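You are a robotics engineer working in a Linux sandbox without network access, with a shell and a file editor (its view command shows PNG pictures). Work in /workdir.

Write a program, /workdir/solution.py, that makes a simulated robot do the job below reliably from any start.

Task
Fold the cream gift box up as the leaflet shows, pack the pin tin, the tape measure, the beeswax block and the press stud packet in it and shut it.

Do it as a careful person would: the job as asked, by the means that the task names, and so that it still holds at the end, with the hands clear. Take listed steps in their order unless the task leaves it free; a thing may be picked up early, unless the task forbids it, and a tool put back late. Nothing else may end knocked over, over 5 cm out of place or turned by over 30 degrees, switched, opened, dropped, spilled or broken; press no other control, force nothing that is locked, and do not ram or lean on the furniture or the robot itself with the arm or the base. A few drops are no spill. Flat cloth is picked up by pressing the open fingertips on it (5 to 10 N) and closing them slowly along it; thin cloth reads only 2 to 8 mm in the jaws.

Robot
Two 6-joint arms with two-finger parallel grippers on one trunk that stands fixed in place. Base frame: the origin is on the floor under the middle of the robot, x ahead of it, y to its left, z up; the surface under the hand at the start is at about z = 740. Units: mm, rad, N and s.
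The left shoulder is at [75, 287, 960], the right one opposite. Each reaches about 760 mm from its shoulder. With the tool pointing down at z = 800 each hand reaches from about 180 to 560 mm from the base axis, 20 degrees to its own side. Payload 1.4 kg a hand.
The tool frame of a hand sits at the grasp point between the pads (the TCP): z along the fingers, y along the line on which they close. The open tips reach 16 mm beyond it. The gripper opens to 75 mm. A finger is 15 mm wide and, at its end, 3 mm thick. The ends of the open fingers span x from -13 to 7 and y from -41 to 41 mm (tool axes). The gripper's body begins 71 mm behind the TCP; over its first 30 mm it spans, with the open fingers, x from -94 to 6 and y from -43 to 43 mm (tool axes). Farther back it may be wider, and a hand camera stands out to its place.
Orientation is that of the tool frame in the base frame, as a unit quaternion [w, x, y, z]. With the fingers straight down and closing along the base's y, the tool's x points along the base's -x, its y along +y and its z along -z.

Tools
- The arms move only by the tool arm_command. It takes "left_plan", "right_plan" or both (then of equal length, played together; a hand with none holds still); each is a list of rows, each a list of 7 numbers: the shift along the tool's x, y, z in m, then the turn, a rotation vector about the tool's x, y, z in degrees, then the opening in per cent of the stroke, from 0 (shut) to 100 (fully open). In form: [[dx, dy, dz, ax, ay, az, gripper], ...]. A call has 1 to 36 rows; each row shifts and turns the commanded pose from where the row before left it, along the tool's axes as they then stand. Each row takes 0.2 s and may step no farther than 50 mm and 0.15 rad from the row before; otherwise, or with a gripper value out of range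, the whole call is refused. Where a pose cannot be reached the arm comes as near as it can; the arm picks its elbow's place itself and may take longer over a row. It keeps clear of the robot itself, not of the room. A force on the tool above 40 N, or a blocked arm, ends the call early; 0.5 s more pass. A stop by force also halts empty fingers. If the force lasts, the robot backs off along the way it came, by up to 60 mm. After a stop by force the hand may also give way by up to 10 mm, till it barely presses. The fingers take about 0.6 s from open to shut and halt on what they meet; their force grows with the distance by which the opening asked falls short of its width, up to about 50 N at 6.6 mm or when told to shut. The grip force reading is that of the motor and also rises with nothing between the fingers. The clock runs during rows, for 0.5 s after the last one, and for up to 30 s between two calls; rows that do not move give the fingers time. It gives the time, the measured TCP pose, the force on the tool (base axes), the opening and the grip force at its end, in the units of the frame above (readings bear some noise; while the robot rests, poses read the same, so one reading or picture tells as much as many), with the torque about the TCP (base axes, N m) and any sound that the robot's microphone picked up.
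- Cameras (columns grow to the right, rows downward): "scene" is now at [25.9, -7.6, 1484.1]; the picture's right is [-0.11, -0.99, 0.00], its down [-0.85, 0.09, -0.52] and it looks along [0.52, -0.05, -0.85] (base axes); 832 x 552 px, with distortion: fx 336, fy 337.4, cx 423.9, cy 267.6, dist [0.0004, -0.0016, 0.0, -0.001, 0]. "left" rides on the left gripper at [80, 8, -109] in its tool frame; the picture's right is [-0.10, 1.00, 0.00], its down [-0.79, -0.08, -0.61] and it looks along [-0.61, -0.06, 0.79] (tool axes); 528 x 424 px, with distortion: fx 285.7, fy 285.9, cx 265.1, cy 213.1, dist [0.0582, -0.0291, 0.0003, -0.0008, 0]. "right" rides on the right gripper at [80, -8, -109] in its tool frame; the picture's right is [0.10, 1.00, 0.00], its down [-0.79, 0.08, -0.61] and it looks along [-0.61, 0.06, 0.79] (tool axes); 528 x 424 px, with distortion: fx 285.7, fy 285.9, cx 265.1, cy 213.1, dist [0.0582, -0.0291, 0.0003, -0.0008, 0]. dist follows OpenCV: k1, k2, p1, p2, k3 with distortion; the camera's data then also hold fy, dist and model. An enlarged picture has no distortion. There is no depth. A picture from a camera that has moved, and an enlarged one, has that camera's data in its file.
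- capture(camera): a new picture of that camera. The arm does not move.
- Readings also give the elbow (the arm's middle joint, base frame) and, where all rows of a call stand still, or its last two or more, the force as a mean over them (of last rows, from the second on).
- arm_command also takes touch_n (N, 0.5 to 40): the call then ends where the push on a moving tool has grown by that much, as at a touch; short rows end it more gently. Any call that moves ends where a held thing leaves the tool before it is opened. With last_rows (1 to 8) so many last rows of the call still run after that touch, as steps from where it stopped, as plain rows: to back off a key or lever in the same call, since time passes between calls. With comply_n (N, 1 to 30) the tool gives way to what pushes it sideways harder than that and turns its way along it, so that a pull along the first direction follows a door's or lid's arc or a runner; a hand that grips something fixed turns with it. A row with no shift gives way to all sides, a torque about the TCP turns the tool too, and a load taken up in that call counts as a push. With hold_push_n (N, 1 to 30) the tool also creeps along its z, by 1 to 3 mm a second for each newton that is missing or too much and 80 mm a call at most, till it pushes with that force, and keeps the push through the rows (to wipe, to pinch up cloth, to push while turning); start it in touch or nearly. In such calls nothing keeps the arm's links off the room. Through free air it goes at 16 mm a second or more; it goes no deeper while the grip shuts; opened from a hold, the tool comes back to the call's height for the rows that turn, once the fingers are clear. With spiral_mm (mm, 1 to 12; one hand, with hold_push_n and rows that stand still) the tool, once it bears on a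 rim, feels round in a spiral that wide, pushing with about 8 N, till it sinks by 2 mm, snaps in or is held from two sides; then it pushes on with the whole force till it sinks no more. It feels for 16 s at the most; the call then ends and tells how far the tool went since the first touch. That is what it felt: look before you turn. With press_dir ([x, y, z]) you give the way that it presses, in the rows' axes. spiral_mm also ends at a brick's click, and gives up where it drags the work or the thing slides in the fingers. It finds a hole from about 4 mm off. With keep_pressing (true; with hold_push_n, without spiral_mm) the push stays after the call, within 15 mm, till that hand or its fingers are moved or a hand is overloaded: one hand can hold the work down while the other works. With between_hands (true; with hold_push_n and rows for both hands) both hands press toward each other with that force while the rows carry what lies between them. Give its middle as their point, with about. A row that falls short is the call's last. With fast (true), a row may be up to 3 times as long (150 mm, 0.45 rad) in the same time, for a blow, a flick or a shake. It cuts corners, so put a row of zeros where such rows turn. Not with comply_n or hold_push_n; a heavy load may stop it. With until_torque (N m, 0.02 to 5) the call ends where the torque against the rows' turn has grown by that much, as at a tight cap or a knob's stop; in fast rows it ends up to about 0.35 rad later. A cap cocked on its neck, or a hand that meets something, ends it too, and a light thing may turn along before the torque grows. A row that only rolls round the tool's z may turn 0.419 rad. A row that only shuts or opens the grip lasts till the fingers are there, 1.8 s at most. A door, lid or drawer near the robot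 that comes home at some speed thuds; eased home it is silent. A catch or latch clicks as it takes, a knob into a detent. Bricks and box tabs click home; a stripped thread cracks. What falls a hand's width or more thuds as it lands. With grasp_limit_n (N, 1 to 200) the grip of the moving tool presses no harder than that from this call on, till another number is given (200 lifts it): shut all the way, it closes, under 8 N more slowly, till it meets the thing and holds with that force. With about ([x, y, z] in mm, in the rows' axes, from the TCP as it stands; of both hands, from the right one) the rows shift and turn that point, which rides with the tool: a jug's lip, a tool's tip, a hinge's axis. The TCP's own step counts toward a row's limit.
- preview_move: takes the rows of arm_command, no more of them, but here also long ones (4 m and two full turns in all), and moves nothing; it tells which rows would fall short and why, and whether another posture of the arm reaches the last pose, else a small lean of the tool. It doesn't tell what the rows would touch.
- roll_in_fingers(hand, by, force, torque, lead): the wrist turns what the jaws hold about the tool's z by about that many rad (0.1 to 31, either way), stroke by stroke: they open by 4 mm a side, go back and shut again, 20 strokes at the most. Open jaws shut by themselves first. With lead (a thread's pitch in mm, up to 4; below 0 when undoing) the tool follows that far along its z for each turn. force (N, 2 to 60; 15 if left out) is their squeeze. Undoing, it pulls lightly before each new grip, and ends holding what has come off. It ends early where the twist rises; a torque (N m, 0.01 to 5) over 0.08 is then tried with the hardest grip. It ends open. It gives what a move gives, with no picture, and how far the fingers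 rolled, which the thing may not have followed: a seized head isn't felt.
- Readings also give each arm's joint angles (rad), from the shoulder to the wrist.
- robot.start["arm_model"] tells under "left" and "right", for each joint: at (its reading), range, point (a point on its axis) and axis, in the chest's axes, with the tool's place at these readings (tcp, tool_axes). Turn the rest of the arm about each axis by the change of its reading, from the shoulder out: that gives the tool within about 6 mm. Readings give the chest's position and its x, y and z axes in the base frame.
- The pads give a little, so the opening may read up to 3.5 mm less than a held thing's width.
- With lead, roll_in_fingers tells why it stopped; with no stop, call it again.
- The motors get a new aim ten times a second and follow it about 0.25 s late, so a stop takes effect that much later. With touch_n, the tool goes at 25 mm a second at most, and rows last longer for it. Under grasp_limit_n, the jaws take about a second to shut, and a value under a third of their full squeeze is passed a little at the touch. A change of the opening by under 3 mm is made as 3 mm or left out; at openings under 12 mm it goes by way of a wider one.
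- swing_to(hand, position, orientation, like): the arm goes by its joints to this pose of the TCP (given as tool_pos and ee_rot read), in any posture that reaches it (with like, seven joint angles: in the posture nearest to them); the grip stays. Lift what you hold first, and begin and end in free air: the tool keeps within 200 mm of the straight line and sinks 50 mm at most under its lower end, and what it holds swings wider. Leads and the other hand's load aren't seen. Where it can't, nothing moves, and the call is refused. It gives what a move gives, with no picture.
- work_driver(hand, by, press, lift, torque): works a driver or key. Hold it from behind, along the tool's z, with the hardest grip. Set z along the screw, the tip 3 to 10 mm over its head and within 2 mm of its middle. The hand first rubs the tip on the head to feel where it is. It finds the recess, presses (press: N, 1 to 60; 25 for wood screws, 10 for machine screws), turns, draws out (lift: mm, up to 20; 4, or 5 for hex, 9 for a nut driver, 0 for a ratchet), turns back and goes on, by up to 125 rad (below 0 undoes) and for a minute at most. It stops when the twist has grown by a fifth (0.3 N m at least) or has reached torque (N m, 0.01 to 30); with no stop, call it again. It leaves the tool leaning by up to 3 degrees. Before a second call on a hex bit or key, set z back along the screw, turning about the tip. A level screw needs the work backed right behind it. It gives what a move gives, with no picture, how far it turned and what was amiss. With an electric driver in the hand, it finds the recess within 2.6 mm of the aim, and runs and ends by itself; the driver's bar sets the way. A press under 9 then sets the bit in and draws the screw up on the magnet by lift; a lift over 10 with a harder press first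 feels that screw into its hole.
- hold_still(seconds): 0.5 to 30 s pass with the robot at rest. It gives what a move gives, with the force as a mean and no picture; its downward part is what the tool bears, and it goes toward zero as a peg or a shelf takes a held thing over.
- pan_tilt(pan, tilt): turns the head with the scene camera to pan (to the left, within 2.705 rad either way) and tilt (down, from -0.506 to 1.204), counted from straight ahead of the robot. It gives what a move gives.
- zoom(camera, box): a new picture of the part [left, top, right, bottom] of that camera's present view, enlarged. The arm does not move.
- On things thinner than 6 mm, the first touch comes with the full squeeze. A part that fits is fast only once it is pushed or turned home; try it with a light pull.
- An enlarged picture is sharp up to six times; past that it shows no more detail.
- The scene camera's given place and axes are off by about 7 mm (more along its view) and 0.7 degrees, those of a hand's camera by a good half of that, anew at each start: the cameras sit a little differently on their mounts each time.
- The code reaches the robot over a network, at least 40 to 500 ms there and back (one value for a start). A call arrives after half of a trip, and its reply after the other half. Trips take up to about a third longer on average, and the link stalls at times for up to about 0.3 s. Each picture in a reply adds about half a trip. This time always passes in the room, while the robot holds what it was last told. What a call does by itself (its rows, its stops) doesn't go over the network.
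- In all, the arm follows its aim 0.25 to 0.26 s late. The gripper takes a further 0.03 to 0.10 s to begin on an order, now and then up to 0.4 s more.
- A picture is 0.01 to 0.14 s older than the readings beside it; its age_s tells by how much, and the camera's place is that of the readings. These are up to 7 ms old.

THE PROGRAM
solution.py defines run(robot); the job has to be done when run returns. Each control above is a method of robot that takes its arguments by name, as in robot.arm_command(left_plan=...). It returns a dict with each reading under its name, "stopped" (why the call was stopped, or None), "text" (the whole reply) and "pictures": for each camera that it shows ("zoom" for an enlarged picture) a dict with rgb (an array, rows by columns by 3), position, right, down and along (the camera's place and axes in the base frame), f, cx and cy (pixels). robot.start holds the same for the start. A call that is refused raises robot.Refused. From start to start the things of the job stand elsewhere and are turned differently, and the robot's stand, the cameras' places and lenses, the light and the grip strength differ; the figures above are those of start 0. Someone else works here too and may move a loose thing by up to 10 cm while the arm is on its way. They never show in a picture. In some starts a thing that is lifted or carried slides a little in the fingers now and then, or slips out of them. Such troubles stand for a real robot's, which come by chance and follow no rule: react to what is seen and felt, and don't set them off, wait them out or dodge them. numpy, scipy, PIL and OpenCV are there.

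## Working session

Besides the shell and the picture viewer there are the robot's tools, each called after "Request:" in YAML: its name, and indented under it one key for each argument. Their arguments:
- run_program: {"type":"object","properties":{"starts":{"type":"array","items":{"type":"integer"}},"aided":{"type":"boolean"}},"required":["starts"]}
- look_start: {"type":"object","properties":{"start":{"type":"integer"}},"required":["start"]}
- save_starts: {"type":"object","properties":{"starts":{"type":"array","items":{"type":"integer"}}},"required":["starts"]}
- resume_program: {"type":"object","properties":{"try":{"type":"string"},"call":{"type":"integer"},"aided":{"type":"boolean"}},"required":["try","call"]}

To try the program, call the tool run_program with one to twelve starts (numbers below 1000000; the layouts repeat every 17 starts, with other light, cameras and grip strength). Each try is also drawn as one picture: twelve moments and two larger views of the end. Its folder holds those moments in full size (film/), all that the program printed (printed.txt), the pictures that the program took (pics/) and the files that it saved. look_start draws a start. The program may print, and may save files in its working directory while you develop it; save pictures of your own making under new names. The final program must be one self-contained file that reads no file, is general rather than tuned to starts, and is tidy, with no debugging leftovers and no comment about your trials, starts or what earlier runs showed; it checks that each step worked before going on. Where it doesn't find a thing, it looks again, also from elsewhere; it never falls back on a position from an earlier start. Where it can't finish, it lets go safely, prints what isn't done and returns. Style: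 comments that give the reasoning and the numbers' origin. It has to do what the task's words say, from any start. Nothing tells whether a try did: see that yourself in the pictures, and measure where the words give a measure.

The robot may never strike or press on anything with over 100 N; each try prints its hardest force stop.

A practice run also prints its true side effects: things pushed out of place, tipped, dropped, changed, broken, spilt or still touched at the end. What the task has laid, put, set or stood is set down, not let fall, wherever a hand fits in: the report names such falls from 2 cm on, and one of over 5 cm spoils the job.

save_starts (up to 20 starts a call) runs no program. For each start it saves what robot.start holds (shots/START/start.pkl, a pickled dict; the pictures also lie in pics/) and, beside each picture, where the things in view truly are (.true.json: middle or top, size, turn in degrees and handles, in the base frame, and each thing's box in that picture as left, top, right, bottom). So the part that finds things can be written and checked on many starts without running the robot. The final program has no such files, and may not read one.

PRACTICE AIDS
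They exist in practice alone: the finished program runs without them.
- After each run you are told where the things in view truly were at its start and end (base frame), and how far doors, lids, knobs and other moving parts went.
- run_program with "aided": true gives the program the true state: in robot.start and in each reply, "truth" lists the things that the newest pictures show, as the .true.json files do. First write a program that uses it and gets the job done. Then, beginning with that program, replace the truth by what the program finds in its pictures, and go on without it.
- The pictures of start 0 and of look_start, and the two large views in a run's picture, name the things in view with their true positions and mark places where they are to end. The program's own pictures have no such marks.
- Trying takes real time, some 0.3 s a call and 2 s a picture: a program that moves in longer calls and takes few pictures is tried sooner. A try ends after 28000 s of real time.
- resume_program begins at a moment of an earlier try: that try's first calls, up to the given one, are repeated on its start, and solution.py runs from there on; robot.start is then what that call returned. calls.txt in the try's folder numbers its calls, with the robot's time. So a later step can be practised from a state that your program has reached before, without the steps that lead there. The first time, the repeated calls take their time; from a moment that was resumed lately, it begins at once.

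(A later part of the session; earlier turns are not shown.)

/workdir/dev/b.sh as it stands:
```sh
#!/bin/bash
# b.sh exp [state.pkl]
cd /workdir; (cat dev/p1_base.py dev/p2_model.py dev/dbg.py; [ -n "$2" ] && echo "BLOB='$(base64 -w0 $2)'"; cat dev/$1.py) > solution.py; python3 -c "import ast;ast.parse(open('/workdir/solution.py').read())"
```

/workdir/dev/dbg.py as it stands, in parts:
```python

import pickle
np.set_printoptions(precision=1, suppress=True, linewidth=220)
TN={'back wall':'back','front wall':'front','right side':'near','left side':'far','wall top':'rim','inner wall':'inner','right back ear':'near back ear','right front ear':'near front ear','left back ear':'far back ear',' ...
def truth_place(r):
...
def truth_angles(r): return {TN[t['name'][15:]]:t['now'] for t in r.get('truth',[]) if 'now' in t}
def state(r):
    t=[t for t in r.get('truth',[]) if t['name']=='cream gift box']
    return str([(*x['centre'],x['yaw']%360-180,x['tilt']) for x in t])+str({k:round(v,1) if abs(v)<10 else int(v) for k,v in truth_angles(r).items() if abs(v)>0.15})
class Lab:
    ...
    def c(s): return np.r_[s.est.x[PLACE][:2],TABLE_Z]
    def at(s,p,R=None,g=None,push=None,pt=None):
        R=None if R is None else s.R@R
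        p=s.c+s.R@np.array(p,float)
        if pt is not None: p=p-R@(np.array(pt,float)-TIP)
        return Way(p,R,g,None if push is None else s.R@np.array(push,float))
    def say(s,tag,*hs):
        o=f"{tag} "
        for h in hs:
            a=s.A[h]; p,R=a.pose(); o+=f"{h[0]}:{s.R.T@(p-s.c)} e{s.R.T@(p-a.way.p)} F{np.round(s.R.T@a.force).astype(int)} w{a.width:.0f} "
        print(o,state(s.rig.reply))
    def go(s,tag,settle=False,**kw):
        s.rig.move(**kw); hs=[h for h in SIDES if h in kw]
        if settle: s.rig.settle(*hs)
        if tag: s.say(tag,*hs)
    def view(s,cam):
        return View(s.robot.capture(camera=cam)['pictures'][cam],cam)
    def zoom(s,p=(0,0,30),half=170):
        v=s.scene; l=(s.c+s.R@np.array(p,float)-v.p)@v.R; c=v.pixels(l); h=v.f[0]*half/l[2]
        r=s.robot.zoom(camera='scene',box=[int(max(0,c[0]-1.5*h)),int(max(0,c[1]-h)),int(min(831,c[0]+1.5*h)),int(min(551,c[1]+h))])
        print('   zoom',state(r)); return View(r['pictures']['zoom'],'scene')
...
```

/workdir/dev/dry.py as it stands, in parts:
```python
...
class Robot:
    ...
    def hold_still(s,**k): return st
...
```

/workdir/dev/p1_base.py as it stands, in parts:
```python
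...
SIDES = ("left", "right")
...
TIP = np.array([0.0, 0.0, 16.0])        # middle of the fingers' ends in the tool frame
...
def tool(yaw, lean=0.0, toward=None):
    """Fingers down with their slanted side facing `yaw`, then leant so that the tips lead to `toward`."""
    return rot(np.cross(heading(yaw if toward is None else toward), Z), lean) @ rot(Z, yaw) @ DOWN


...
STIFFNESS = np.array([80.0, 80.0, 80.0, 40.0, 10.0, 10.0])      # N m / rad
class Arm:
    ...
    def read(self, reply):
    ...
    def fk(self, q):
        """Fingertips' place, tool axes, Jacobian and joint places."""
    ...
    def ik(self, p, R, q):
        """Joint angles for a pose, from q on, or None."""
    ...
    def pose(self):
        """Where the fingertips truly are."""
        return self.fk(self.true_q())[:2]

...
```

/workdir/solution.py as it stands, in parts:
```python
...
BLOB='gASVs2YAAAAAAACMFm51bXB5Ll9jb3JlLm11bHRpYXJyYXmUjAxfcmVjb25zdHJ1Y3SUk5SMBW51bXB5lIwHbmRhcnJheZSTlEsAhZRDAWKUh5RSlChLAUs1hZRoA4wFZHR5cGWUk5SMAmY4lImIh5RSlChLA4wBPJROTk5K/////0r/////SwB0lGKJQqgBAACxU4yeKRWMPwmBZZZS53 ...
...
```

Request:
resume_program:
  try: "009_start11"
  call: 24
  aided: true

```text
start 11: the program crashed; ended at 129 s after 45 calls; force stops 0; side effects: kit box is still touched; picture: runs/019_start11/film.png
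truly, at the start (base frame, mm): cream gift box middle [472.0, -11.0, 741.0], turned -164.0 degrees; pin tin middle [345.0, 363.0, 749.0], turned -165.0 degrees; cream gift box inside top [472.0, -12.0, 742.0], turned -164.0 degrees; tape measure middle [533.0, 329.0, 750.0], turned -32.0 degrees; beeswax block middle [611.0, 355.0, 749.0], turned 113.0 degrees; press stud packet middle [615.0, 272.0, 749.0], turned -83.0 degrees; cream gift box right side middle [353.0, -45.0, 741.0], turned to 0.0 degrees (shut 90.0, open 0.0); cream gift box right front ear middle [323.0, 57.0, 741.0], turned to -0.0 degrees (shut 90.0, open 0.0); cream gift box right back ear middle [383.0, -148.0, 741.0], turned to 0.0 degrees (shut 90.0, open 0.0); cream gift box front wall middle [442.0, 92.0, 741.0], turned to -0.0 degrees (shut 90.0, open 0.0); cream gift box wall top middle [433.0, 121.0, 741.0], turned to -0.0 degrees (shut 90.0, open 0.0); cream gift box inner wall middle [425.0, 149.0, 741.0], turned to -0.0 degrees (shut 90.0, open 0.0); cream gift box back wall middle [502.0, -114.0, 741.0], turned to -0.0 degrees (shut 90.0, open 0.0); cream gift box right lid wing middle [423.0, -249.0, 741.0], turned to 0.0 degrees (shut 90.0, open 0.0); cream gift box lid middle [531.0, -213.0, 741.0], turned to 0.0 degrees (shut 90.0, open 0.0); cream gift box left side middle [590.0, 24.0, 741.0], turned to 0.0 degrees (shut 90.0, open 0.0)
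truly, at the end (base frame, mm): cream gift box middle [480.0, -18.0, 741.0], turned -165.0 degrees; pin tin middle [345.0, 363.0, 749.0], turned -165.0 degrees; cream gift box inside top [480.0, -19.0, 742.0], turned -165.0 degrees; cream gift box front wall middle [452.0, 85.0, 741.0], turned to 0.7 degrees (shut 90.0, open 0.0); cream gift box right side middle [363.0, -50.0, 753.0], turned to 25.5 degrees (shut 90.0, open 0.0); cream gift box wall top middle [444.0, 114.0, 742.0], turned to 0.1 degrees (shut 90.0, open 0.0); cream gift box right back ear middle [391.0, -153.0, 753.0], turned to 0.0 degrees (shut 90.0, open 0.0); cream gift box inner wall middle [436.0, 143.0, 742.0], turned to 0.0 degrees (shut 90.0, open 0.0); cream gift box right front ear middle [335.0, 53.0, 753.0], turned to 0.4 degrees (shut 90.0, open 0.0); cream gift box left front ear middle [571.0, 117.0, 742.0], turned to 1.3 degrees (shut 90.0, open 0.0); cream gift box left side middle [599.0, 14.0, 741.0], turned to 0.1 degrees (shut 90.0, open 0.0); cream gift box back wall middle [508.0, -122.0, 741.0], turned to 0.2 degrees (shut 90.0, open 0.0); cream gift box right lid wing middle [426.0, -255.0, 741.0], turned to 0.0 degrees (shut 90.0, open 0.0); cream gift box lid middle [535.0, -221.0, 741.0], turned to -0.2 degrees (shut 90.0, open 0.0); cream gift box left back ear middle [627.0, -88.0, 741.0], turned to 0.4 degrees (shut 90.0, open 0.0); cream gift box lid flap middle [561.0, -317.0, 741.0], turned to 0.0 degrees (shut 90.0, open 0.0)
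truly, parts that move: cream gift box right side turns from 90 (shut) to 0 (open) degrees: 0 at the start, 0 to 25.5 on the way, 25.5 at the end; cream gift box right front ear turns from 90 (shut) to 0 (open) degrees: -0 at the start, -0 to 0.4 on the way, 0.4 at the end; cream gift box right back ear turns from 90 (shut) to 0 (open) degrees: 0 at the start, 0 to 0 on the way, 0 at the end; cream gift box front wall turns from 90 (shut) to 0 (open) degrees: -0 at the start, -0 to 0.7 on the way, 0.7 at the end; cream gift box wall top turns from 90 (shut) to 0 (open) degrees: -0 at the start, -0 to 0.1 on the way, 0.1 at the end; cream gift box inner wall turns from 90 (shut) to 0 (open) degrees: -0 at the start, -0 to -0 on the way, 0 at the end; cream gift box back wall turns from 90 (shut) to 0 (open) degrees: -0 at the start, -0 to 0.2 on the way, 0.2 at the end; cream gift box right lid wing turns from 90 (shut) to 0 (open) degrees: 0 at the start, 0 to 0 on the way, 0 at the end
hold l:[-4.4 65.6  1.2] e[-4.4  5.6 -2.8] F[-3  3 24] w0  [(472.0, -11.0, 741.0, 16.0, 0)]{}
o 1 16 1 (-151.9 -0.4|-0.0) (0.5 2.6|2.7) (11.6 6.9|0.9)
reset 0.6
o 1 16 2 (-150.2 -0.2|0.5) (1.8 2.5|3.2) (7.8 7.4|0.7)
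reset 0.7
p 8 20 1 (-146.7 0.0|0.3) (0.2 2.5|2.8) (13.9 8.1|1.0)
reset 1.0
p 7 18 2 (-146.4 -0.2|0.8) (0.4 1.6|2.2) (0.6 3.2|3.8) (0.8 3.2|3.2) (1.1 4.8|4.5) (2.8 10.1|10.1)
Traceback (most recent call last):
  File "solution.py", line 595, in run
    if ang()>.3: g,pt=0,(0,0,16); L.go('',right=[a(-165,45),a(-135,35),a(-135,0),a(-135,10)],speed=5); print('reset',ang())
                                  ~~~~^^^^^^^^^^^^^^^^^^^^^^^^^^^^^^^^^^^^^^^^^^^^^^^^^^^^^^^^^^^^^^^
  File "solution.py", line 536, in go
    s.rig.move(**kw); hs=[h for h in SIDES if h in kw]
    ~~~~~~~~~~^^^^^^
  File "solution.py", line 206, in move
    raise Trouble(reply["stopped"] or [k for k in reply["text"].split("\n") if "out of reach" in k][0])
<run_path>.Trouble: stopped in row 22 (right hand): the held thing left the tool; the commanded pose is now the measured one
```

```bash
cd /workdir; cat > dev/e6.py <<'E'
def run(robot):
    L=Lab(robot,BLOB); at=L.at
    RL=tool(-60,35); RR=tool(90,0)
    L.go('',left=[at([0,60,90],RL,0)],right=[at([-165,-45,90],RR,0)])
    L.go('',left=[at([0,60,12],RL,0)],speed=15)
    L.go('hold',left=[at([0,60,4],push=[0,0,-14])],speed=3)
    ang=lambda:truth_angles(L.rig.reply).get('near',-9)
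    s=-1 if (RR@Y)[0]>0 else 1; v=-45; du=0; wins=0
    def where():
        p,R=L.A['right'].pose(); return L.R.T@(p+R@(np.array(pt)-TIP)-L.c)
    a=lambda u,z,l:at([u+du,v,z],tool(90,l,0),g,pt=pt)
    for n,(lean,over) in enumerate(((18,18),(28,18),(40,16),(22,14),(28,18),(18,18),(22,20))):
        g,pt=0,(0,-2*s,16)
        L.go('',right=[a(-160,12,0)],speed=10)
        L.go('',True,right=[a(-157,6,0)],speed=5)
        L.go('',right=[a(-156,-1,0)],speed=2)
        L.go('',right=[a(-151,-.5,0),a(-141,0,0),a(-136,1,0)],speed=3); du+=where()[0]+151-du
        L.go('',right=[a(-136,5.3,0)],speed=1.2,rest=0); o=['%.1f'%ang()]
        L.go('',right=[a(-151,3,0),a(-160,6,0)],speed=3,rest=0); o+=['%.1f'%ang()]
        L.go('',right=[a(-175,20,lean)],speed=10)
        g,pt=40,(0,22*s,16)
        L.go('',True,right=[a(-157,12,lean),a(-156,5,lean)],speed=5)
        L.go('',right=[a(-155,-1,lean)],speed=2)
        L.go('',right=[a(-151,-.5,lean),a(-151+over,.12*over,lean)],speed=3)
        p0=where(); o+=['(%.1f %.1f|%.1f)'%(p0[0]-du,p0[2],ang())]
        for z in (4,9,14,20,26):
            L.go('',right=[a(-151+over+z*z/110,z+.22*over,lean)],speed=1.5,rest=0)
            p=where(); o.append('(%.1f %.1f|%.1f)'%(p[0]-p0[0],p[2],ang()))
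            if p[2]>ang()+4: break
        print(lean,over,*o)
        if ang()>12:
            wins+=1
            if n>=3: break
            L.go('',right=[a(-150,8,lean),a(-200,8,lean)],speed=5); print('left at',ang())
        L.go('',right=[a(-200,60,lean)],speed=10)
        if ang()>.3: g,pt=0,(0,0,16); L.go('',right=[a(-175,60,0),a(-135,45,0),a(-135,0,0),a(-135,10,0)],speed=5); print('reset',ang())
    else: return
    for q in (30,45,60,75,90,110):
        t=np.radians(q); l=max(10,lean-q/6); g,pt=75,(0,39.5*s,16)
        L.go(f'arc{q}',right=[a(-96-35*np.cos(t),min(30,35*np.sin(t)),l)],speed=4)
        if q<100: L.go('',right=[a(-96-35*np.cos(t)-25,5+12*np.sin(t),l)],speed=4); print('back',ang())
    L.go('off',right=[a(-130,25,l),a(-130,80,l)],speed=10); L.zoom()
    print(state(robot.hold_still(seconds=5))); print(state(robot.hold_still(seconds=20)))
E
dev/b.sh e6 runs/009_start11/state.pkl
```

```text
(no output)
```

Request:
resume_program:
  try: "009_start11"
  call: 24
  aided: true

```text
start 11: the program ran to its end; ended at 259 s after 120 calls; force stops 0; side effects: kit box is still touched; picture: runs/020_start11/film.png
truly, at the start (base frame, mm): cream gift box middle [472.0, -11.0, 741.0], turned -164.0 degrees; pin tin middle [345.0, 363.0, 749.0], turned -165.0 degrees; cream gift box inside top [472.0, -12.0, 742.0], turned -164.0 degrees; tape measure middle [533.0, 329.0, 750.0], turned -32.0 degrees; beeswax block middle [611.0, 355.0, 749.0], turned 113.0 degrees; press stud packet middle [615.0, 272.0, 749.0], turned -83.0 degrees; cream gift box right side middle [353.0, -45.0, 741.0], turned to 0.0 degrees (shut 90.0, open 0.0); cream gift box right front ear middle [323.0, 57.0, 741.0], turned to -0.0 degrees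 (shut 90.0, open 0.0); cream gift box right back ear middle [383.0, -148.0, 741.0], turned to 0.0 degrees (shut 90.0, open 0.0); cream gift box front wall middle [442.0, 92.0, 741.0], turned to -0.0 degrees (shut 90.0, open 0.0); cream gift box wall top middle [433.0, 121.0, 741.0], turned to -0.0 degrees (shut 90.0, open 0.0); cream gift box inner wall middle [425.0, 149.0, 741.0], turned to -0.0 degrees (shut 90.0, open 0.0); cream gift box back wall middle [502.0, -114.0, 741.0], turned to -0.0 degrees (shut 90.0, open 0.0); cream gift box right lid wing middle [423.0, -249.0, 741.0], turned to 0.0 degrees (shut 90.0, open 0.0); cream gift box lid middle [531.0, -213.0, 741.0], turned to 0.0 degrees (shut 90.0, open 0.0); cream gift box left side middle [590.0, 24.0, 741.0], turned to 0.0 degrees (shut 90.0, open 0.0)
truly, at the end (base frame, mm): cream gift box middle [479.0, -14.0, 741.0], turned -163.0 degrees; pin tin middle [345.0, 363.0, 749.0], turned -165.0 degrees; cream gift box inside top [479.0, -15.0, 742.0], turned -163.0 degrees; tape measure middle [533.0, 329.0, 750.0], turned -32.0 degrees; beeswax block middle [611.0, 355.0, 749.0], turned 113.0 degrees; press stud packet middle [615.0, 272.0, 749.0], turned -83.0 degrees; cream gift box front wall middle [447.0, 89.0, 741.0], turned to 0.0 degrees (shut 90.0, open 0.0); cream gift box wall top middle [438.0, 117.0, 741.0], turned to -0.0 degrees (shut 90.0, open 0.0); cream gift box right side middle [361.0, -51.0, 741.0], turned to 0.0 degrees (shut 90.0, open 0.0); cream gift box inner wall middle [429.0, 145.0, 741.0], turned to -0.0 degrees (shut 90.0, open 0.0); cream gift box right back ear middle [393.0, -152.0, 741.0], turned to 0.0 degrees (shut 90.0, open 0.0); cream gift box right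 front ear middle [330.0, 51.0, 741.0], turned to 0.0 degrees (shut 90.0, open 0.0); cream gift box left front ear middle [565.0, 125.0, 741.0], turned to 0.0 degrees (shut 90.0, open 0.0); cream gift box left side middle [597.0, 23.0, 741.0], turned to 0.0 degrees (shut 90.0, open 0.0); cream gift box back wall middle [511.0, -116.0, 741.0], turned to -0.0 degrees (shut 90.0, open 0.0); cream gift box left back ear middle [628.0, -79.0, 741.0], turned to 0.0 degrees (shut 90.0, open 0.0)
truly, parts that move: cream gift box right side turns from 90 (shut) to 0 (open) degrees: 0 at the start, 0 to 10.8 on the way, 0 at the end; cream gift box right front ear turns from 90 (shut) to 0 (open) degrees: -0 at the start, -0 to -0 on the way, 0 at the end; cream gift box right back ear turns from 90 (shut) to 0 (open) degrees: 0 at the start, 0 to 0 on the way, 0 at the end; cream gift box front wall turns from 90 (shut) to 0 (open) degrees: -0 at the start, -0 to -0 on the way, 0 at the end; cream gift box wall top turns from 90 (shut) to 0 (open) degrees: -0 at the start, -0 to -0 on the way, -0 at the end; cream gift box inner wall turns from 90 (shut) to 0 (open) degrees: -0 at the start, -0 to -0 on the way, -0 at the end; cream gift box back wall turns from 90 (shut) to 0 (open) degrees: -0 at the start, -0 to -0 on the way, -0 at the end; cream gift box right lid wing turns from 90 (shut) to 0 (open) degrees: 0 at the start, 0 to 0 on the way, 0 at the end
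hold l:[-4.1 66.3  1.3] e[-4.1  6.3 -2.7] F[-4  4 24] w0  [(472.0, -11.0, 741.0, 16.0, 0)]{}
18 18 3.3 1.2 (-151.4 0.1|1.0) (1.2 1.4|1.7) (1.8 5.5|6.1) (3.0 10.0|10.8) (19.4 25.2|0.1)
28 18 0.1 -0.0 (-135.4 2.5|-0.0) (3.7 6.5|-0.0)
40 16 -0.0 0.0 (-136.0 2.9|-0.0) (1.8 7.1|0.0)
22 14 -0.0 -0.0 (-144.1 2.2|-0.0) (2.1 5.0|-0.0)
28 18 0.0 -0.0 (-138.1 2.2|-0.0) (2.6 5.4|-0.0)
18 18 0.0 -0.0 (-137.6 2.5|-0.0) (1.7 5.0|0.0)
22 20 0.0 0.0 (-141.3 2.1|0.0) (6.5 5.6|0.0)
```

```bash
cd /workdir; cat > dev/e6.py <<'E'
def run(robot):
    L=Lab(robot,BLOB); at=L.at
    RL=tool(-60,35); RR=tool(90,0)
    L.go('',left=[at([0,60,90],RL,0)],right=[at([-165,-45,90],RR,0)])
    L.go('',left=[at([0,60,12],RL,0)],speed=15)
    L.go('hold',left=[at([0,60,4],push=[0,0,-18])],speed=3)
    ang=lambda:[truth_angles(L.rig.reply).get(k,-9) for k in ('near','near back ear')]
    s=-1 if (RR@Y)[0]>0 else 1
    def where():
        p,R=L.A['right'].pose(); return L.R.T@(p+R@(np.array(pt)-TIP)-L.c)
    a=lambda u,z,l:at([u+du,v,z],tool(90,l,0),g,pt=pt)
    W=((18,3,0),(20,7,0),(24,11,0),(28,15,0),(30,20,0),(30,26,0))
    E=((14,3,0),(14,8,0),(15,14,0),(16,20,0),(16,28,0),(16,36,0))
    for n,(face,v,lean,path) in enumerate((('p',-108,8,E),('o',-108,0,E),('p',-45,8,W),('p',-45,9,W),('p',-45,7,W),('p',-45,8,W))):
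        g,pt=(60,(0,30*s,16)) if face=='p' else (0,(0,-2*s,16))
        du=[(L.R.T@(np.array(t['centre'])-L.c))[0]+123.5 for t in L.rig.reply['truth'] if t['name'].endswith('right side')][0]+(1.5 if v<-80 else 0)
        L.go('',right=[a(-162,12,lean)],speed=10)
        L.go('',True,right=[a(-159,6,lean)],speed=5)
        L.go('',right=[a(-157,-1.3,lean)],speed=2); over=path[0][0]
        L.go('',right=[a(-151,-.7,lean),a(-141,0,lean),a(-151+over,.2*max(0,over-10),lean)],speed=3)
        p0=where(); o=['(%.1f %.1f|%.1f %.1f)'%(p0[0]-du,p0[2],*ang())]
        for over,z,l in path:
            L.go('',right=[a(-151+over+z*z/110*(v>-80),z+.22*over,lean+l)],speed=1.5,rest=0)
            p=where(); o.append('(%.1f %.1f|%.1f %.1f)'%(p[0]-p0[0],p[2],*ang()))
            if p[2]>ang()[0]+.55*ang()[1]+5: break
        print(face,v,lean,*o)
        if ang()[0]>15: break
        L.go('',right=[a(-170,where()[2],lean),a(-200,60,lean)],speed=8); print('left at',ang())
        if sum(ang())>.3: g,pt=0,(0,0,16); L.go('',right=[a(-175,60,0),a(-135,45,0),a(-135,0,0),a(-135,10,0)],speed=5)
    else: return
    for q in (45,60,75,90,110):
        t=np.radians(q); l=15; g,pt=75,(0,39.5*s,16)
        L.go(f'arc{q}',right=[a(-96-35*np.cos(t),min(30,35*np.sin(t)),l)],speed=4)
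        if q<100: L.go('',right=[a(-96-35*np.cos(t)-25,5+12*np.sin(t),l)],speed=4); print('back',ang())
    L.go('off',right=[a(-130,25,l),a(-130,80,l)],speed=10); L.zoom()
    print(state(robot.hold_still(seconds=5))); print(state(robot.hold_still(seconds=20)))
E
dev/b.sh e6 runs/009_start11/state.pkl
```

```text
(no output)
```

Request:
resume_program:
  try: "009_start11"
  call: 24
  aided: true

```text
start 11: the program ran to its end; ended at 202 s after 66 calls; force stops 0; side effects: kit box is still touched; picture: runs/021_start11/film.png
truly, at the start (base frame, mm): cream gift box middle [472.0, -11.0, 741.0], turned -164.0 degrees; pin tin middle [345.0, 363.0, 749.0], turned -165.0 degrees; cream gift box inside top [472.0, -12.0, 742.0], turned -164.0 degrees; tape measure middle [533.0, 329.0, 750.0], turned -32.0 degrees; beeswax block middle [611.0, 355.0, 749.0], turned 113.0 degrees; press stud packet middle [615.0, 272.0, 749.0], turned -83.0 degrees; cream gift box right side middle [353.0, -45.0, 741.0], turned to 0.0 degrees (shut 90.0, open 0.0); cream gift box right front ear middle [323.0, 57.0, 741.0], turned to -0.0 degrees (shut 90.0, open 0.0); cream gift box right back ear middle [383.0, -148.0, 741.0], turned to 0.0 degrees (shut 90.0, open 0.0); cream gift box front wall middle [442.0, 92.0, 741.0], turned to -0.0 degrees (shut 90.0, open 0.0); cream gift box wall top middle [433.0, 121.0, 741.0], turned to -0.0 degrees (shut 90.0, open 0.0); cream gift box inner wall middle [425.0, 149.0, 741.0], turned to -0.0 degrees (shut 90.0, open 0.0); cream gift box back wall middle [502.0, -114.0, 741.0], turned to -0.0 degrees (shut 90.0, open 0.0); cream gift box right lid wing middle [423.0, -249.0, 741.0], turned to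 0.0 degrees (shut 90.0, open 0.0); cream gift box lid middle [531.0, -213.0, 741.0], turned to 0.0 degrees (shut 90.0, open 0.0); cream gift box left side middle [590.0, 24.0, 741.0], turned to 0.0 degrees (shut 90.0, open 0.0)
truly, at the end (base frame, mm): cream gift box middle [478.0, -14.0, 741.0], turned -163.0 degrees; pin tin middle [345.0, 363.0, 749.0], turned -165.0 degrees; cream gift box inside top [478.0, -15.0, 742.0], turned -163.0 degrees; beeswax block middle [611.0, 355.0, 749.0], turned 113.0 degrees; press stud packet middle [615.0, 272.0, 749.0], turned -83.0 degrees; cream gift box front wall middle [446.0, 89.0, 741.0], turned to 0.0 degrees (shut 90.0, open 0.0); cream gift box wall top middle [437.0, 117.0, 741.0], turned to -0.0 degrees (shut 90.0, open 0.0); cream gift box inner wall middle [429.0, 145.0, 741.0], turned to -0.0 degrees (shut 90.0, open 0.0); cream gift box right side middle [360.0, -50.0, 744.0], turned to 6.6 degrees (shut 90.0, open 0.0); cream gift box right front ear middle [329.0, 52.0, 744.0], turned to -0.0 degrees (shut 90.0, open 0.0); cream gift box right back ear middle [392.0, -152.0, 744.0], turned to -0.0 degrees (shut 90.0, open 0.0); cream gift box left front ear middle [564.0, 125.0, 741.0], turned to 0.0 degrees (shut 90.0, open 0.0); cream gift box left side middle [596.0, 23.0, 741.0], turned to 0.0 degrees (shut 90.0, open 0.0); cream gift box back wall middle [510.0, -116.0, 741.0], turned to -0.0 degrees (shut 90.0, open 0.0); cream gift box right lid wing middle [433.0, -252.0, 741.0], turned to 0.0 degrees (shut 90.0, open 0.0); cream gift box left back ear middle [627.0, -79.0, 741.0], turned to -0.0 degrees (shut 90.0, open 0.0)
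truly, parts that move: cream gift box right side turns from 90 (shut) to 0 (open) degrees: 0 at the start, 0 to 26.6 on the way, 6.6 at the end; cream gift box right front ear turns from 90 (shut) to 0 (open) degrees: -0 at the start, -0 to -0 on the way, -0 at the end; cream gift box right back ear turns from 90 (shut) to 0 (open) degrees: 0 at the start, 0 to 2.9 on the way, -0 at the end; cream gift box front wall turns from 90 (shut) to 0 (open) degrees: -0 at the start, -0 to -0 on the way, 0 at the end; cream gift box wall top turns from 90 (shut) to 0 (open) degrees: -0 at the start, -0 to -0 on the way, -0 at the end; cream gift box inner wall turns from 90 (shut) to 0 (open) degrees: -0 at the start, -0 to -0 on the way, -0 at the end; cream gift box back wall turns from 90 (shut) to 0 (open) degrees: -0 at the start, -0 to -0 on the way, -0 at the end; cream gift box right lid wing turns from 90 (shut) to 0 (open) degrees: 0 at the start, 0 to 0 on the way, 0 at the end
hold l:[-4.8 65.7  0.4] e[-4.8  5.7 -3.6] F[-4  5 29] w0  [(472.0, -11.0, 741.0, 16.0, 0)]{}
p -108 8 (-151.2 -0.4|-0.0 -0.0) (10.0 7.1|0.3 1.2)
left at [0.3, 1.2]
o -108 0 (-152.3 -0.7|0.2 0.5) (1.0 3.9|2.6 2.9) (7.2 10.3|0.7 0.3)
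left at [0.7, 0.3]
p -45 8 (-150.9 0.0|-0.0 0.0) (0.4 2.1|2.0 0.0) (16.4 12.8|0.9 0.0)
left at [0.9, 0.0]
p -45 9 (-150.2 0.1|0.3 0.0) (0.4 1.4|1.5 0.0) (14.2 11.5|1.0 0.0)
left at [1.0, 0.0]
p -45 7 (-150.8 -0.1|0.8 -0.0) (0.5 1.3|1.9 -0.0) (0.6 5.3|6.0 -0.0) (2.5 9.5|10.5 -0.0) (3.9 13.8|15.1 -0.0) (6.3 19.0|20.8 -0.0) (8.8 24.6|26.6 -0.0)
arc45 r:[-82.1 -47.5  33.6] e[-1.4 -2.5 -1.4] F[ 6  3 -3] w75  [(477.0, -13.0, 741.0, 17.0, 0)]{'near': 6.6}
back [6.6, -0.0]
arc60 r:[-83.2 -46.1  38.5] e[-9.8 -1.1 -1.7] F[-10  -2   2] w75  [(477.0, -13.0, 741.0, 17.0, 0)]{'near': 6.6}
back [6.6, -0.0]
arc75 r:[-80.3 -47.5  36. ] e[-15.3  -2.5  -4.2] F[-10  -3   2] w75  [(477.0, -13.0, 741.0, 17.0, 0)]{'near': 6.6}
back [6.6, -0.0]
arc90 r:[-79.2 -48.2  34.1] e[-23.2  -3.2  -6.1] F[-13  -3   3] w75  [(477.0, -13.0, 741.0, 17.0, 0)]{'near': 6.6}
back [6.6, -0.0]
arc110 r:[-63.4 -51.2  33.5] e[-19.5  -6.2  -6.8] F[-12  -4   2] w75  [(477.0, -13.0, 741.0, 17.0, 0)]{'near': 6.6}
off r:[-89.2 -46.   89.3] e[ 0.7 -1.  -0.9] F[ 0 -1 -4] w75  [(477.0, -13.0, 741.0, 17.0, 0)]{'near': 6.6}
   zoom [(477.0, -13.0, 741.0, 17.0, 0)]{'near': 6.6}
[(478.0, -13.0, 741.0, 17.0, 0)]{'near': 6.6}
[(478.0, -14.0, 741.0, 17.0, 0)]{'near': 6.6}
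```

```bash
cd /workdir
cat > dev/e6.py <<'E'
def run(robot):
    L=Lab(robot,BLOB); at=L.at
    RL=tool(-60,40); RR=tool(90,0)
    L.go('',left=[at([0,65,90],RL,0)],right=[at([-165,-55,90],RR,0)])
    L.go('',left=[at([0,65,14],RL,0)],speed=15)
    L.go('hold',left=[at([0,65,4],push=[0,0,-18])],speed=3)
    ang=lambda:truth_angles(L.rig.reply).get('near',-9)
    s=-1 if (RR@Y)[0]>0 else 1; v=-55
    def where():
        p,R=L.A['right'].pose(); return L.R.T@(p+R@(np.array(pt)-TIP)-L.c)
    a=lambda u,z,l:at([u+du,v,z],tool(90,l,0),g,pt=pt)
    shift=lambda:[(L.R.T@(np.array(t['centre'])-L.c))[0] for t in L.rig.reply['truth'] if t['name']=='cream gift box'][0]
    for n in range(4):
        g,pt=0,(0,-2*s,16); du=shift()
        L.go('',right=[a(-161,12,0)],speed=10)
        L.go('',True,right=[a(-158,6,0)],speed=5)
        L.go('',right=[a(-157,-1.2,0)],speed=2)
        L.go('',right=[a(-151,-.7,0),a(-141,0,0),a(-136,1,0)],speed=3)
        L.go('',right=[a(-136,5.3,0)],speed=1.2,rest=0); o=['%.1f'%ang()]
        L.go('',right=[a(-151,3,0),a(-160,6,0)],speed=3,rest=0); o+=['%.1f'%ang()]
        lean=7; L.go('',right=[a(-175,20,lean)],speed=10)
        g,pt=50,(0,25*s,16); du=shift()
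        L.go('',True,right=[a(-161,12,lean),a(-159,6,lean)],speed=5)
        L.go('',right=[a(-157,-1.3,lean)],speed=2)
        L.go('',right=[a(-151,-.7,lean),a(-141,0,lean),a(-133,1.6,lean)],speed=3)
        for over,z in ((18,3),(20,7),(24,11),(28,15),(30,20),(30,26),(30,32)):
            L.go('',right=[a(-151+over+z*z/105,z+.22*over,lean)],speed=1.5,rest=0)
            p=where(); o.append('(%.1f %.1f|%.1f)'%(p[0]-du,p[2],ang()))
            if p[2]>ang()+5: break
        L.go('',right=[a(-150,where()[2],lean),a(-175,25,lean)],speed=6); print(*o,'left at',ang())
        if ang()>8: break
    else: return
    L.go('',right=[a(-200,50,20)],speed=10); g,pt=0,(0,-2*s,16); du=shift()
    L.go('',right=[a(-175,30,25),a(-165,4,25)],speed=8)
    for u,z,l in ((-135,8,25),(-118,18,25),(-100,26,20),(-85,30,10),(-70,30,0),(-55,28,0),(-40,25,0)):
        L.go(f'push',right=[a(u,z,l)],speed=4)
        if u==-85: print('held',state(robot.hold_still(seconds=15)))
        L.go('',right=[a(u-50,z,l)],speed=6); print('   back',ang())
    L.zoom(); print(state(robot.hold_still(seconds=25)))
E
dev/b.sh e6 runs/009_start11/state.pkl
```

```text
(no output)
```

Request:
resume_program:
  try: "009_start11"
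  call: 24
  aided: true

```text
start 11: the program ran to its end; ended at 175 s after 74 calls; force stops 0; side effects: kit box is still touched; picture: runs/022_start11/film.png
truly, at the start (base frame, mm): cream gift box middle [472.0, -11.0, 741.0], turned -164.0 degrees; pin tin middle [345.0, 363.0, 749.0], turned -165.0 degrees; cream gift box inside top [472.0, -12.0, 742.0], turned -164.0 degrees; tape measure middle [533.0, 329.0, 750.0], turned -32.0 degrees; beeswax block middle [611.0, 355.0, 749.0], turned 113.0 degrees; press stud packet middle [615.0, 272.0, 749.0], turned -83.0 degrees; cream gift box right side middle [353.0, -45.0, 741.0], turned to 0.0 degrees (shut 90.0, open 0.0); cream gift box right front ear middle [323.0, 57.0, 741.0], turned to -0.0 degrees (shut 90.0, open 0.0); cream gift box right back ear middle [383.0, -148.0, 741.0], turned to 0.0 degrees (shut 90.0, open 0.0); cream gift box front wall middle [442.0, 92.0, 741.0], turned to -0.0 degrees (shut 90.0, open 0.0); cream gift box wall top middle [433.0, 121.0, 741.0], turned to -0.0 degrees (shut 90.0, open 0.0); cream gift box inner wall middle [425.0, 149.0, 741.0], turned to -0.0 degrees (shut 90.0, open 0.0); cream gift box back wall middle [502.0, -114.0, 741.0], turned to -0.0 degrees (shut 90.0, open 0.0); cream gift box right lid wing middle [423.0, -249.0, 741.0], turned to 0.0 degrees (shut 90.0, open 0.0); cream gift box lid middle [531.0, -213.0, 741.0], turned to 0.0 degrees (shut 90.0, open 0.0); cream gift box left side middle [590.0, 24.0, 741.0], turned to 0.0 degrees (shut 90.0, open 0.0)
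truly, at the end (base frame, mm): cream gift box middle [485.0, -15.0, 741.0], turned -161.0 degrees; pin tin middle [345.0, 363.0, 749.0], turned -165.0 degrees; cream gift box inside top [486.0, -17.0, 742.0], turned -161.0 degrees; press stud packet middle [615.0, 272.0, 749.0], turned -83.0 degrees; cream gift box front wall middle [450.0, 86.0, 741.0], turned to 0.1 degrees (shut 90.0, open 0.0); cream gift box wall top middle [440.0, 114.0, 741.0], turned to -0.0 degrees (shut 90.0, open 0.0); cream gift box right side middle [369.0, -56.0, 741.0], turned to 0.2 degrees (shut 90.0, open 0.0); cream gift box right back ear middle [404.0, -157.0, 741.0], turned to -0.0 degrees (shut 90.0, open 0.0); cream gift box inner wall middle [431.0, 142.0, 741.0], turned to -0.0 degrees (shut 90.0, open 0.0); cream gift box right front ear middle [334.0, 45.0, 741.0], turned to 0.0 degrees (shut 90.0, open 0.0); cream gift box left front ear middle [567.0, 126.0, 741.0], turned to 0.1 degrees (shut 90.0, open 0.0); cream gift box left side middle [602.0, 25.0, 741.0], turned to 0.0 degrees (shut 90.0, open 0.0); cream gift box back wall middle [521.0, -117.0, 741.0], turned to -0.0 degrees (shut 90.0, open 0.0); cream gift box right lid wing middle [448.0, -256.0, 741.0], turned to 0.0 degrees (shut 90.0, open 0.0); cream gift box left back ear middle [637.0, -76.0, 741.0], turned to -0.0 degrees (shut 90.0, open 0.0); cream gift box lid middle [555.0, -214.0, 741.0], turned to 0.0 degrees (shut 90.0, open 0.0)
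truly, parts that move: cream gift box right side turns from 90 (shut) to 0 (open) degrees: 0 at the start, 0 to 12.8 on the way, 0.2 at the end; cream gift box right front ear turns from 90 (shut) to 0 (open) degrees: -0 at the start, -0 to -0 on the way, 0 at the end; cream gift box right back ear turns from 90 (shut) to 0 (open) degrees: 0 at the start, 0 to 0 on the way, -0 at the end; cream gift box front wall turns from 90 (shut) to 0 (open) degrees: -0 at the start, -0 to 0.1 on the way, 0.1 at the end; cream gift box wall top turns from 90 (shut) to 0 (open) degrees: -0 at the start, -0 to -0 on the way, -0 at the end; cream gift box inner wall turns from 90 (shut) to 0 (open) degrees: -0 at the start, -0 to -0 on the way, -0 at the end; cream gift box back wall turns from 90 (shut) to 0 (open) degrees: -0 at the start, -0.1 to -0 on the way, -0 at the end; cream gift box right lid wing turns from 90 (shut) to 0 (open) degrees: 0 at the start, 0 to 0 on the way, 0 at the end
hold l:[-6.  72.4 -1. ] e[-6.   7.4 -5. ] F[-6  6 30] w0  [(472.0, -11.0, 741.0, 16.0, 0)]{}
3.5 0.9 (-148.5 2.8|3.2) (-147.6 6.2|6.7) (-145.0 9.6|10.1) (-122.5 17.9|-0.0) left at 0.0
2.6 0.7 (-149.1 3.0|3.2) (-148.5 6.1|6.4) (-129.2 14.9|0.4) left at 0.4
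2.9 1.3 (-147.6 2.9|4.0) (-147.4 5.6|6.8) (-145.3 11.5|12.8) (-122.2 19.8|0.0) left at 0.0
1.3 1.1 (-148.5 1.7|2.4) (-148.1 5.0|5.7) (-146.6 9.8|11.0) (-130.1 17.9|0.2) left at 0.2
```

```bash
cd /workdir
python3 - <<'E'
s=open('/workdir/dev/dbg.py').read()
s=s.replace("""        if tag: s.say(tag,*hs)
""","""        if tag: s.say(tag,*hs)
        for h in SIDES:
            a=s.A[h]; r=s.rig.reply; LOG.append((h,a.command.copy(),a.q.copy(),a.drag.copy(),np.array(r[h+'_contact_force']),np.array(r[h+'_moment']),a.fk(a.q)[1:3]))
""").replace("import pickle\n","import pickle\nLOG=[]\n",1)
open('/workdir/dev/dbg.py','w').write(s)
E
cat > dev/e7.py <<'E'
def run(robot):
    try: work(robot)
    finally: pickle.dump(LOG,open('log.pkl','wb'))
def work(robot):
    L=Lab(robot,BLOB); at=L.at
    RL=tool(-60,40)
    L.go('',left=[at([-20,65,90],RL,0)],right=[at([-130,-150,90],tool(0),0)])
    L.go('',left=[at([-20,65,14],RL,0)],speed=15)
    L.go('hold',left=[at([-20,65,4],push=[0,0,-15])],speed=3)
    ang=lambda:[truth_angles(L.rig.reply).get(k,-9) for k in ('near','near back ear')]
    g=60; pt=(0,-g/2,16); U=-128; E=-136.3
    def where():
        p,R=L.A['right'].pose(); return L.R.T@(p+R@(np.array(pt)-TIP)-L.c)
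    a=lambda v,z,l=7,u=U:at([u,v,z],tool(0,l,90),g,pt=pt)
    def note():
        p=where(); o.append('(%.0f %.1f %.1f|%.1f %.1f)'%(*p,*ang()))
    arm=L.A['right']; w=a(E,0); J=arm.fk(arm.ik(w.p,w.R,arm.q))[2][:3]; c=L.R.T@(J@(J.T@(L.R@Y)/STIFFNESS))/1000; print('compliance',c); k=.5*c[2]/c[1]
    for n in range(3):
        o=[]
        for stroke in range(2):
            L.go('',True,right=[a(E-9,10),a(E-8,5)],speed=8)
            L.go('',right=[a(E-6,-1.2)],speed=2); note()
            L.go('',right=[a(E,-.7),a(E+10,0),a(E+15,5*k)],speed=3); note()
            L.go('',right=[a(E+15,2.5+15*k)],speed=1.2,rest=0); note()
            if stroke==0: L.go('',right=[a(E,3),a(E-8,5)],speed=3,rest=0); note(); o.append('\n')
        for over,z,l in ((15,5,15),(15,8,30),(15,10,45),(22,10,50),(30,12,50)):
            L.go('',right=[a(E+over,z+15*k,l)],speed=1.5,spin=.08,rest=0); note()
            if where()[2]>.55*ang()[0]+ang()[1]+5: break
        print(*o)
        if ang()[1]>8: break
        L.go('',right=[a(E-20,30)],speed=10)
    else: return
    for v,z in ((-95,7),(-85,4),(-78,4),(-76,8),(-68,10)):
        L.go('under',right=[a(v,z,52)],speed=3)
    L.view('right')
    for q in (30,45,60,75,90,105):
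        t=np.radians(q); r=42
        L.go(f'arc{q}',right=[a(-68,r*np.sin(t),50,-96-r*np.cos(t)-12*np.sin(t))],speed=4)
        if q>=60: L.go('',right=[a(-68,r*np.sin(t)-5,50,-96-r*np.cos(t)-45)],speed=5); print('  back',ang())
    L.zoom(); print(state(robot.hold_still(seconds=25)))
E
dev/b.sh e7 runs/009_start11/state.pkl
```

```text
(no output)
```

Request:
resume_program:
  try: "009_start11"
  call: 24
  aided: true

```text
start 11: the program ran to its end; ended at 139 s after 42 calls; force stops 0; side effects: kit box is still touched; kit box right back ear is still touched; picture: runs/023_start11/film.png
truly, at the start (base frame, mm): cream gift box middle [472.0, -11.0, 741.0], turned -164.0 degrees; pin tin middle [345.0, 363.0, 749.0], turned -165.0 degrees; cream gift box inside top [472.0, -12.0, 742.0], turned -164.0 degrees; tape measure middle [533.0, 329.0, 750.0], turned -32.0 degrees; beeswax block middle [611.0, 355.0, 749.0], turned 113.0 degrees; press stud packet middle [615.0, 272.0, 749.0], turned -83.0 degrees; cream gift box right side middle [353.0, -45.0, 741.0], turned to 0.0 degrees (shut 90.0, open 0.0); cream gift box right front ear middle [323.0, 57.0, 741.0], turned to -0.0 degrees (shut 90.0, open 0.0); cream gift box right back ear middle [383.0, -148.0, 741.0], turned to 0.0 degrees (shut 90.0, open 0.0); cream gift box front wall middle [442.0, 92.0, 741.0], turned to -0.0 degrees (shut 90.0, open 0.0); cream gift box wall top middle [433.0, 121.0, 741.0], turned to -0.0 degrees (shut 90.0, open 0.0); cream gift box inner wall middle [425.0, 149.0, 741.0], turned to -0.0 degrees (shut 90.0, open 0.0); cream gift box back wall middle [502.0, -114.0, 741.0], turned to -0.0 degrees (shut 90.0, open 0.0); cream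 gift box right lid wing middle [423.0, -249.0, 741.0], turned to 0.0 degrees (shut 90.0, open 0.0); cream gift box lid middle [531.0, -213.0, 741.0], turned to 0.0 degrees (shut 90.0, open 0.0); cream gift box left side middle [590.0, 24.0, 741.0], turned to 0.0 degrees (shut 90.0, open 0.0)
truly, at the end (base frame, mm): cream gift box middle [476.0, -14.0, 741.0], turned -164.0 degrees; pin tin middle [345.0, 363.0, 749.0], turned -165.0 degrees; cream gift box inside top [477.0, -15.0, 742.0], turned -164.0 degrees; press stud packet middle [615.0, 272.0, 749.0], turned -83.0 degrees; cream gift box right back ear middle [378.0, -117.0, 770.0], turned to 101.5 degrees (shut 90.0, open 0.0); cream gift box front wall middle [447.0, 89.0, 741.0], turned to 0.6 degrees (shut 90.0, open 0.0); cream gift box wall top middle [438.0, 118.0, 742.0], turned to -0.0 degrees (shut 90.0, open 0.0); cream gift box right side middle [358.0, -48.0, 741.0], turned to 0.9 degrees (shut 90.0, open 0.0); cream gift box inner wall middle [430.0, 146.0, 742.0], turned to -0.0 degrees (shut 90.0, open 0.0); cream gift box right front ear middle [328.0, 54.0, 742.0], turned to 0.9 degrees (shut 90.0, open 0.0); cream gift box back wall middle [506.0, -117.0, 741.0], turned to 0.0 degrees (shut 90.0, open 0.0); cream gift box left front ear middle [565.0, 123.0, 741.0], turned to 0.9 degrees (shut 90.0, open 0.0); cream gift box right lid wing middle [427.0, -252.0, 741.0], turned to -0.0 degrees (shut 90.0, open 0.0); cream gift box left side middle [595.0, 21.0, 741.0], turned to 0.0 degrees (shut 90.0, open 0.0); cream gift box lid middle [535.0, -216.0, 741.0], turned to -0.0 degrees (shut 90.0, open 0.0); cream gift box left back ear middle [625.0, -82.0, 741.0], turned to -0.0 degrees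 (shut 90.0, open 0.0)
truly, parts that move: cream gift box right side turns from 90 (shut) to 0 (open) degrees: 0 at the start, 0 to 11 on the way, 0.9 at the end; cream gift box right front ear turns from 90 (shut) to 0 (open) degrees: -0 at the start, -0 to 8.6 on the way, 0.9 at the end; cream gift box right back ear turns from 90 (shut) to 0 (open) degrees: 0 at the start, 0 to 102.9 on the way, 101.5 at the end; cream gift box front wall turns from 90 (shut) to 0 (open) degrees: -0 at the start, -0 to 9.1 on the way, 0.6 at the end; cream gift box wall top turns from 90 (shut) to 0 (open) degrees: -0 at the start, -0 to -0 on the way, -0 at the end; cream gift box inner wall turns from 90 (shut) to 0 (open) degrees: -0 at the start, -0 to -0 on the way, -0 at the end; cream gift box back wall turns from 90 (shut) to 0 (open) degrees: -0 at the start, -3.2 to -0 on the way, 0 at the end; cream gift box right lid wing turns from 90 (shut) to 0 (open) degrees: 0 at the start, 0 to 0 on the way, -0 at the end
.0 -0.1|0.0 1.5) (-130 -134.0 3.2|0.0 4.4) (-130 -133.4 5.1|0.0 6.2) (-131 -133.0 6.8|0.0 8.5) (-127 -128.1 8.0|0.0 15.0) (-127 -120.7 8.3|0.0 19.5) (-130 -109.3 10.3|0.0 27.7)
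under r:[-132.7  -77.7   27.7] e[-4.7 -1.1 -3. ] F[-2 -1  3] w60  [(473.0, -12.0, 741.0, 16.0, 0)]{'near back ear': 29}
under r:[-131.   -68.    24.7] e[-3.  -1.5 -2.9] F[ 5 -4 -2] w60  [(473.0, -12.0, 741.0, 16.0, 0)]{'near back ear': 31}
under r:[-129.7  -62.3   24.7] e[-1.7 -2.7 -2.9] F[ 6 -4 -3] w60  [(473.0, -12.0, 741.0, 16.0, 0)]{'near back ear': 35}
under r:[-129.8  -61.5   26.7] e[-1.8 -4.  -4.9] F[ 6 -4 -7] w60  [(473.0, -12.0, 741.0, 16.0, 0)]{'near back ear': 39, 'front': 0.3, 'near': 0.8, 'near front ear': 0.2, 'back': -0.4, 'far front ear': 0.2}
under r:[-128.9  -58.2   26.4] e[-0.9 -8.7 -7.2] F[ 6 -7 -5] w61  [(474.0, -12.0, 742.0, 16.0, 1)]{'near back ear': 40, 'front': 0.6, 'near': 2.1, 'near front ear': 0.5, 'back': -1.0, 'far front ear': 0.6}
arc30 r:[-131.1  -56.1   36.2] e[ 7.2 -7.4 -7.8] F[ 8 -4 -5] w60  [(474.0, -12.0, 747.0, 16.0, 4)]{'near back ear': 40, 'front': 4.5, 'near': 2.5, 'near front ear': 4.2, 'back': -2.5, 'far front ear': 4.3}
arc45 r:[-130.6  -55.6   43.9] e[ 3.6 -6.9 -8.8] F[ 0 -3 -6] w60  [(474.0, -12.0, 751.0, 16.0, 7)]{'near back ear': 38, 'front': 7.0, 'near': 3.8, 'near front ear': 6.6, 'back': -2.5, 'far front ear': 6.7}
arc60 r:[-129.6  -54.9   50.3] e[-2.3 -6.2 -9.1] F[-6 -1  0] w60  [(474.0, -11.0, 754.0, 16.0, 9)]{'near back ear': 37, 'front': 9.1, 'near': 5.5, 'near front ear': 8.6, 'back': -2.5, 'far front ear': 8.8}
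  back [6.7, 41.1]
arc75 r:[-132.9  -56.8   54.6] e[-14.4  -8.1  -8.9] F[-10  -2   1] w61  [(475.0, -12.0, 753.0, 16.0, 8)]{'near back ear': 40, 'front': 8.6, 'near': 11, 'near front ear': 7.9, 'back': -2.9, 'far front ear': 8.2}
  back [5.9, 41.7]
arc90 r:[-109.1  -52.1   61.8] e[-1.1 -3.4 -3.2] F[-9  0  2] w60  [(475.0, -13.0, 741.0, 16.0, 0)]{'front': 0.6, 'near back ear': 98, 'near': 1.1, 'near front ear': 0.9, 'far front ear': 0.9}
  back [0.9, 99.8]
arc105 r:[-97.5 -51.6  61.2] e[-0.8 -2.9 -2.3] F[-9  0  2] w60  [(476.0, -13.0, 741.0, 16.0, 0)]{'front': 0.6, 'near back ear': 100, 'near': 1.0, 'near front ear': 0.9, 'far front ear': 0.9}
  back [0.9, 102.9]
   zoom [(476.0, -13.0, 741.0, 16.0, 0)]{'near back ear': 102, 'front': 0.6, 'near': 0.9, 'near front ear': 0.9, 'far front ear': 0.9}
[(476.0, -14.0, 741.0, 16.0, 0)]{'near back ear': 101, 'front': 0.6, 'near': 0.9, 'near front ear': 0.9, 'far front ear': 0.9}
```

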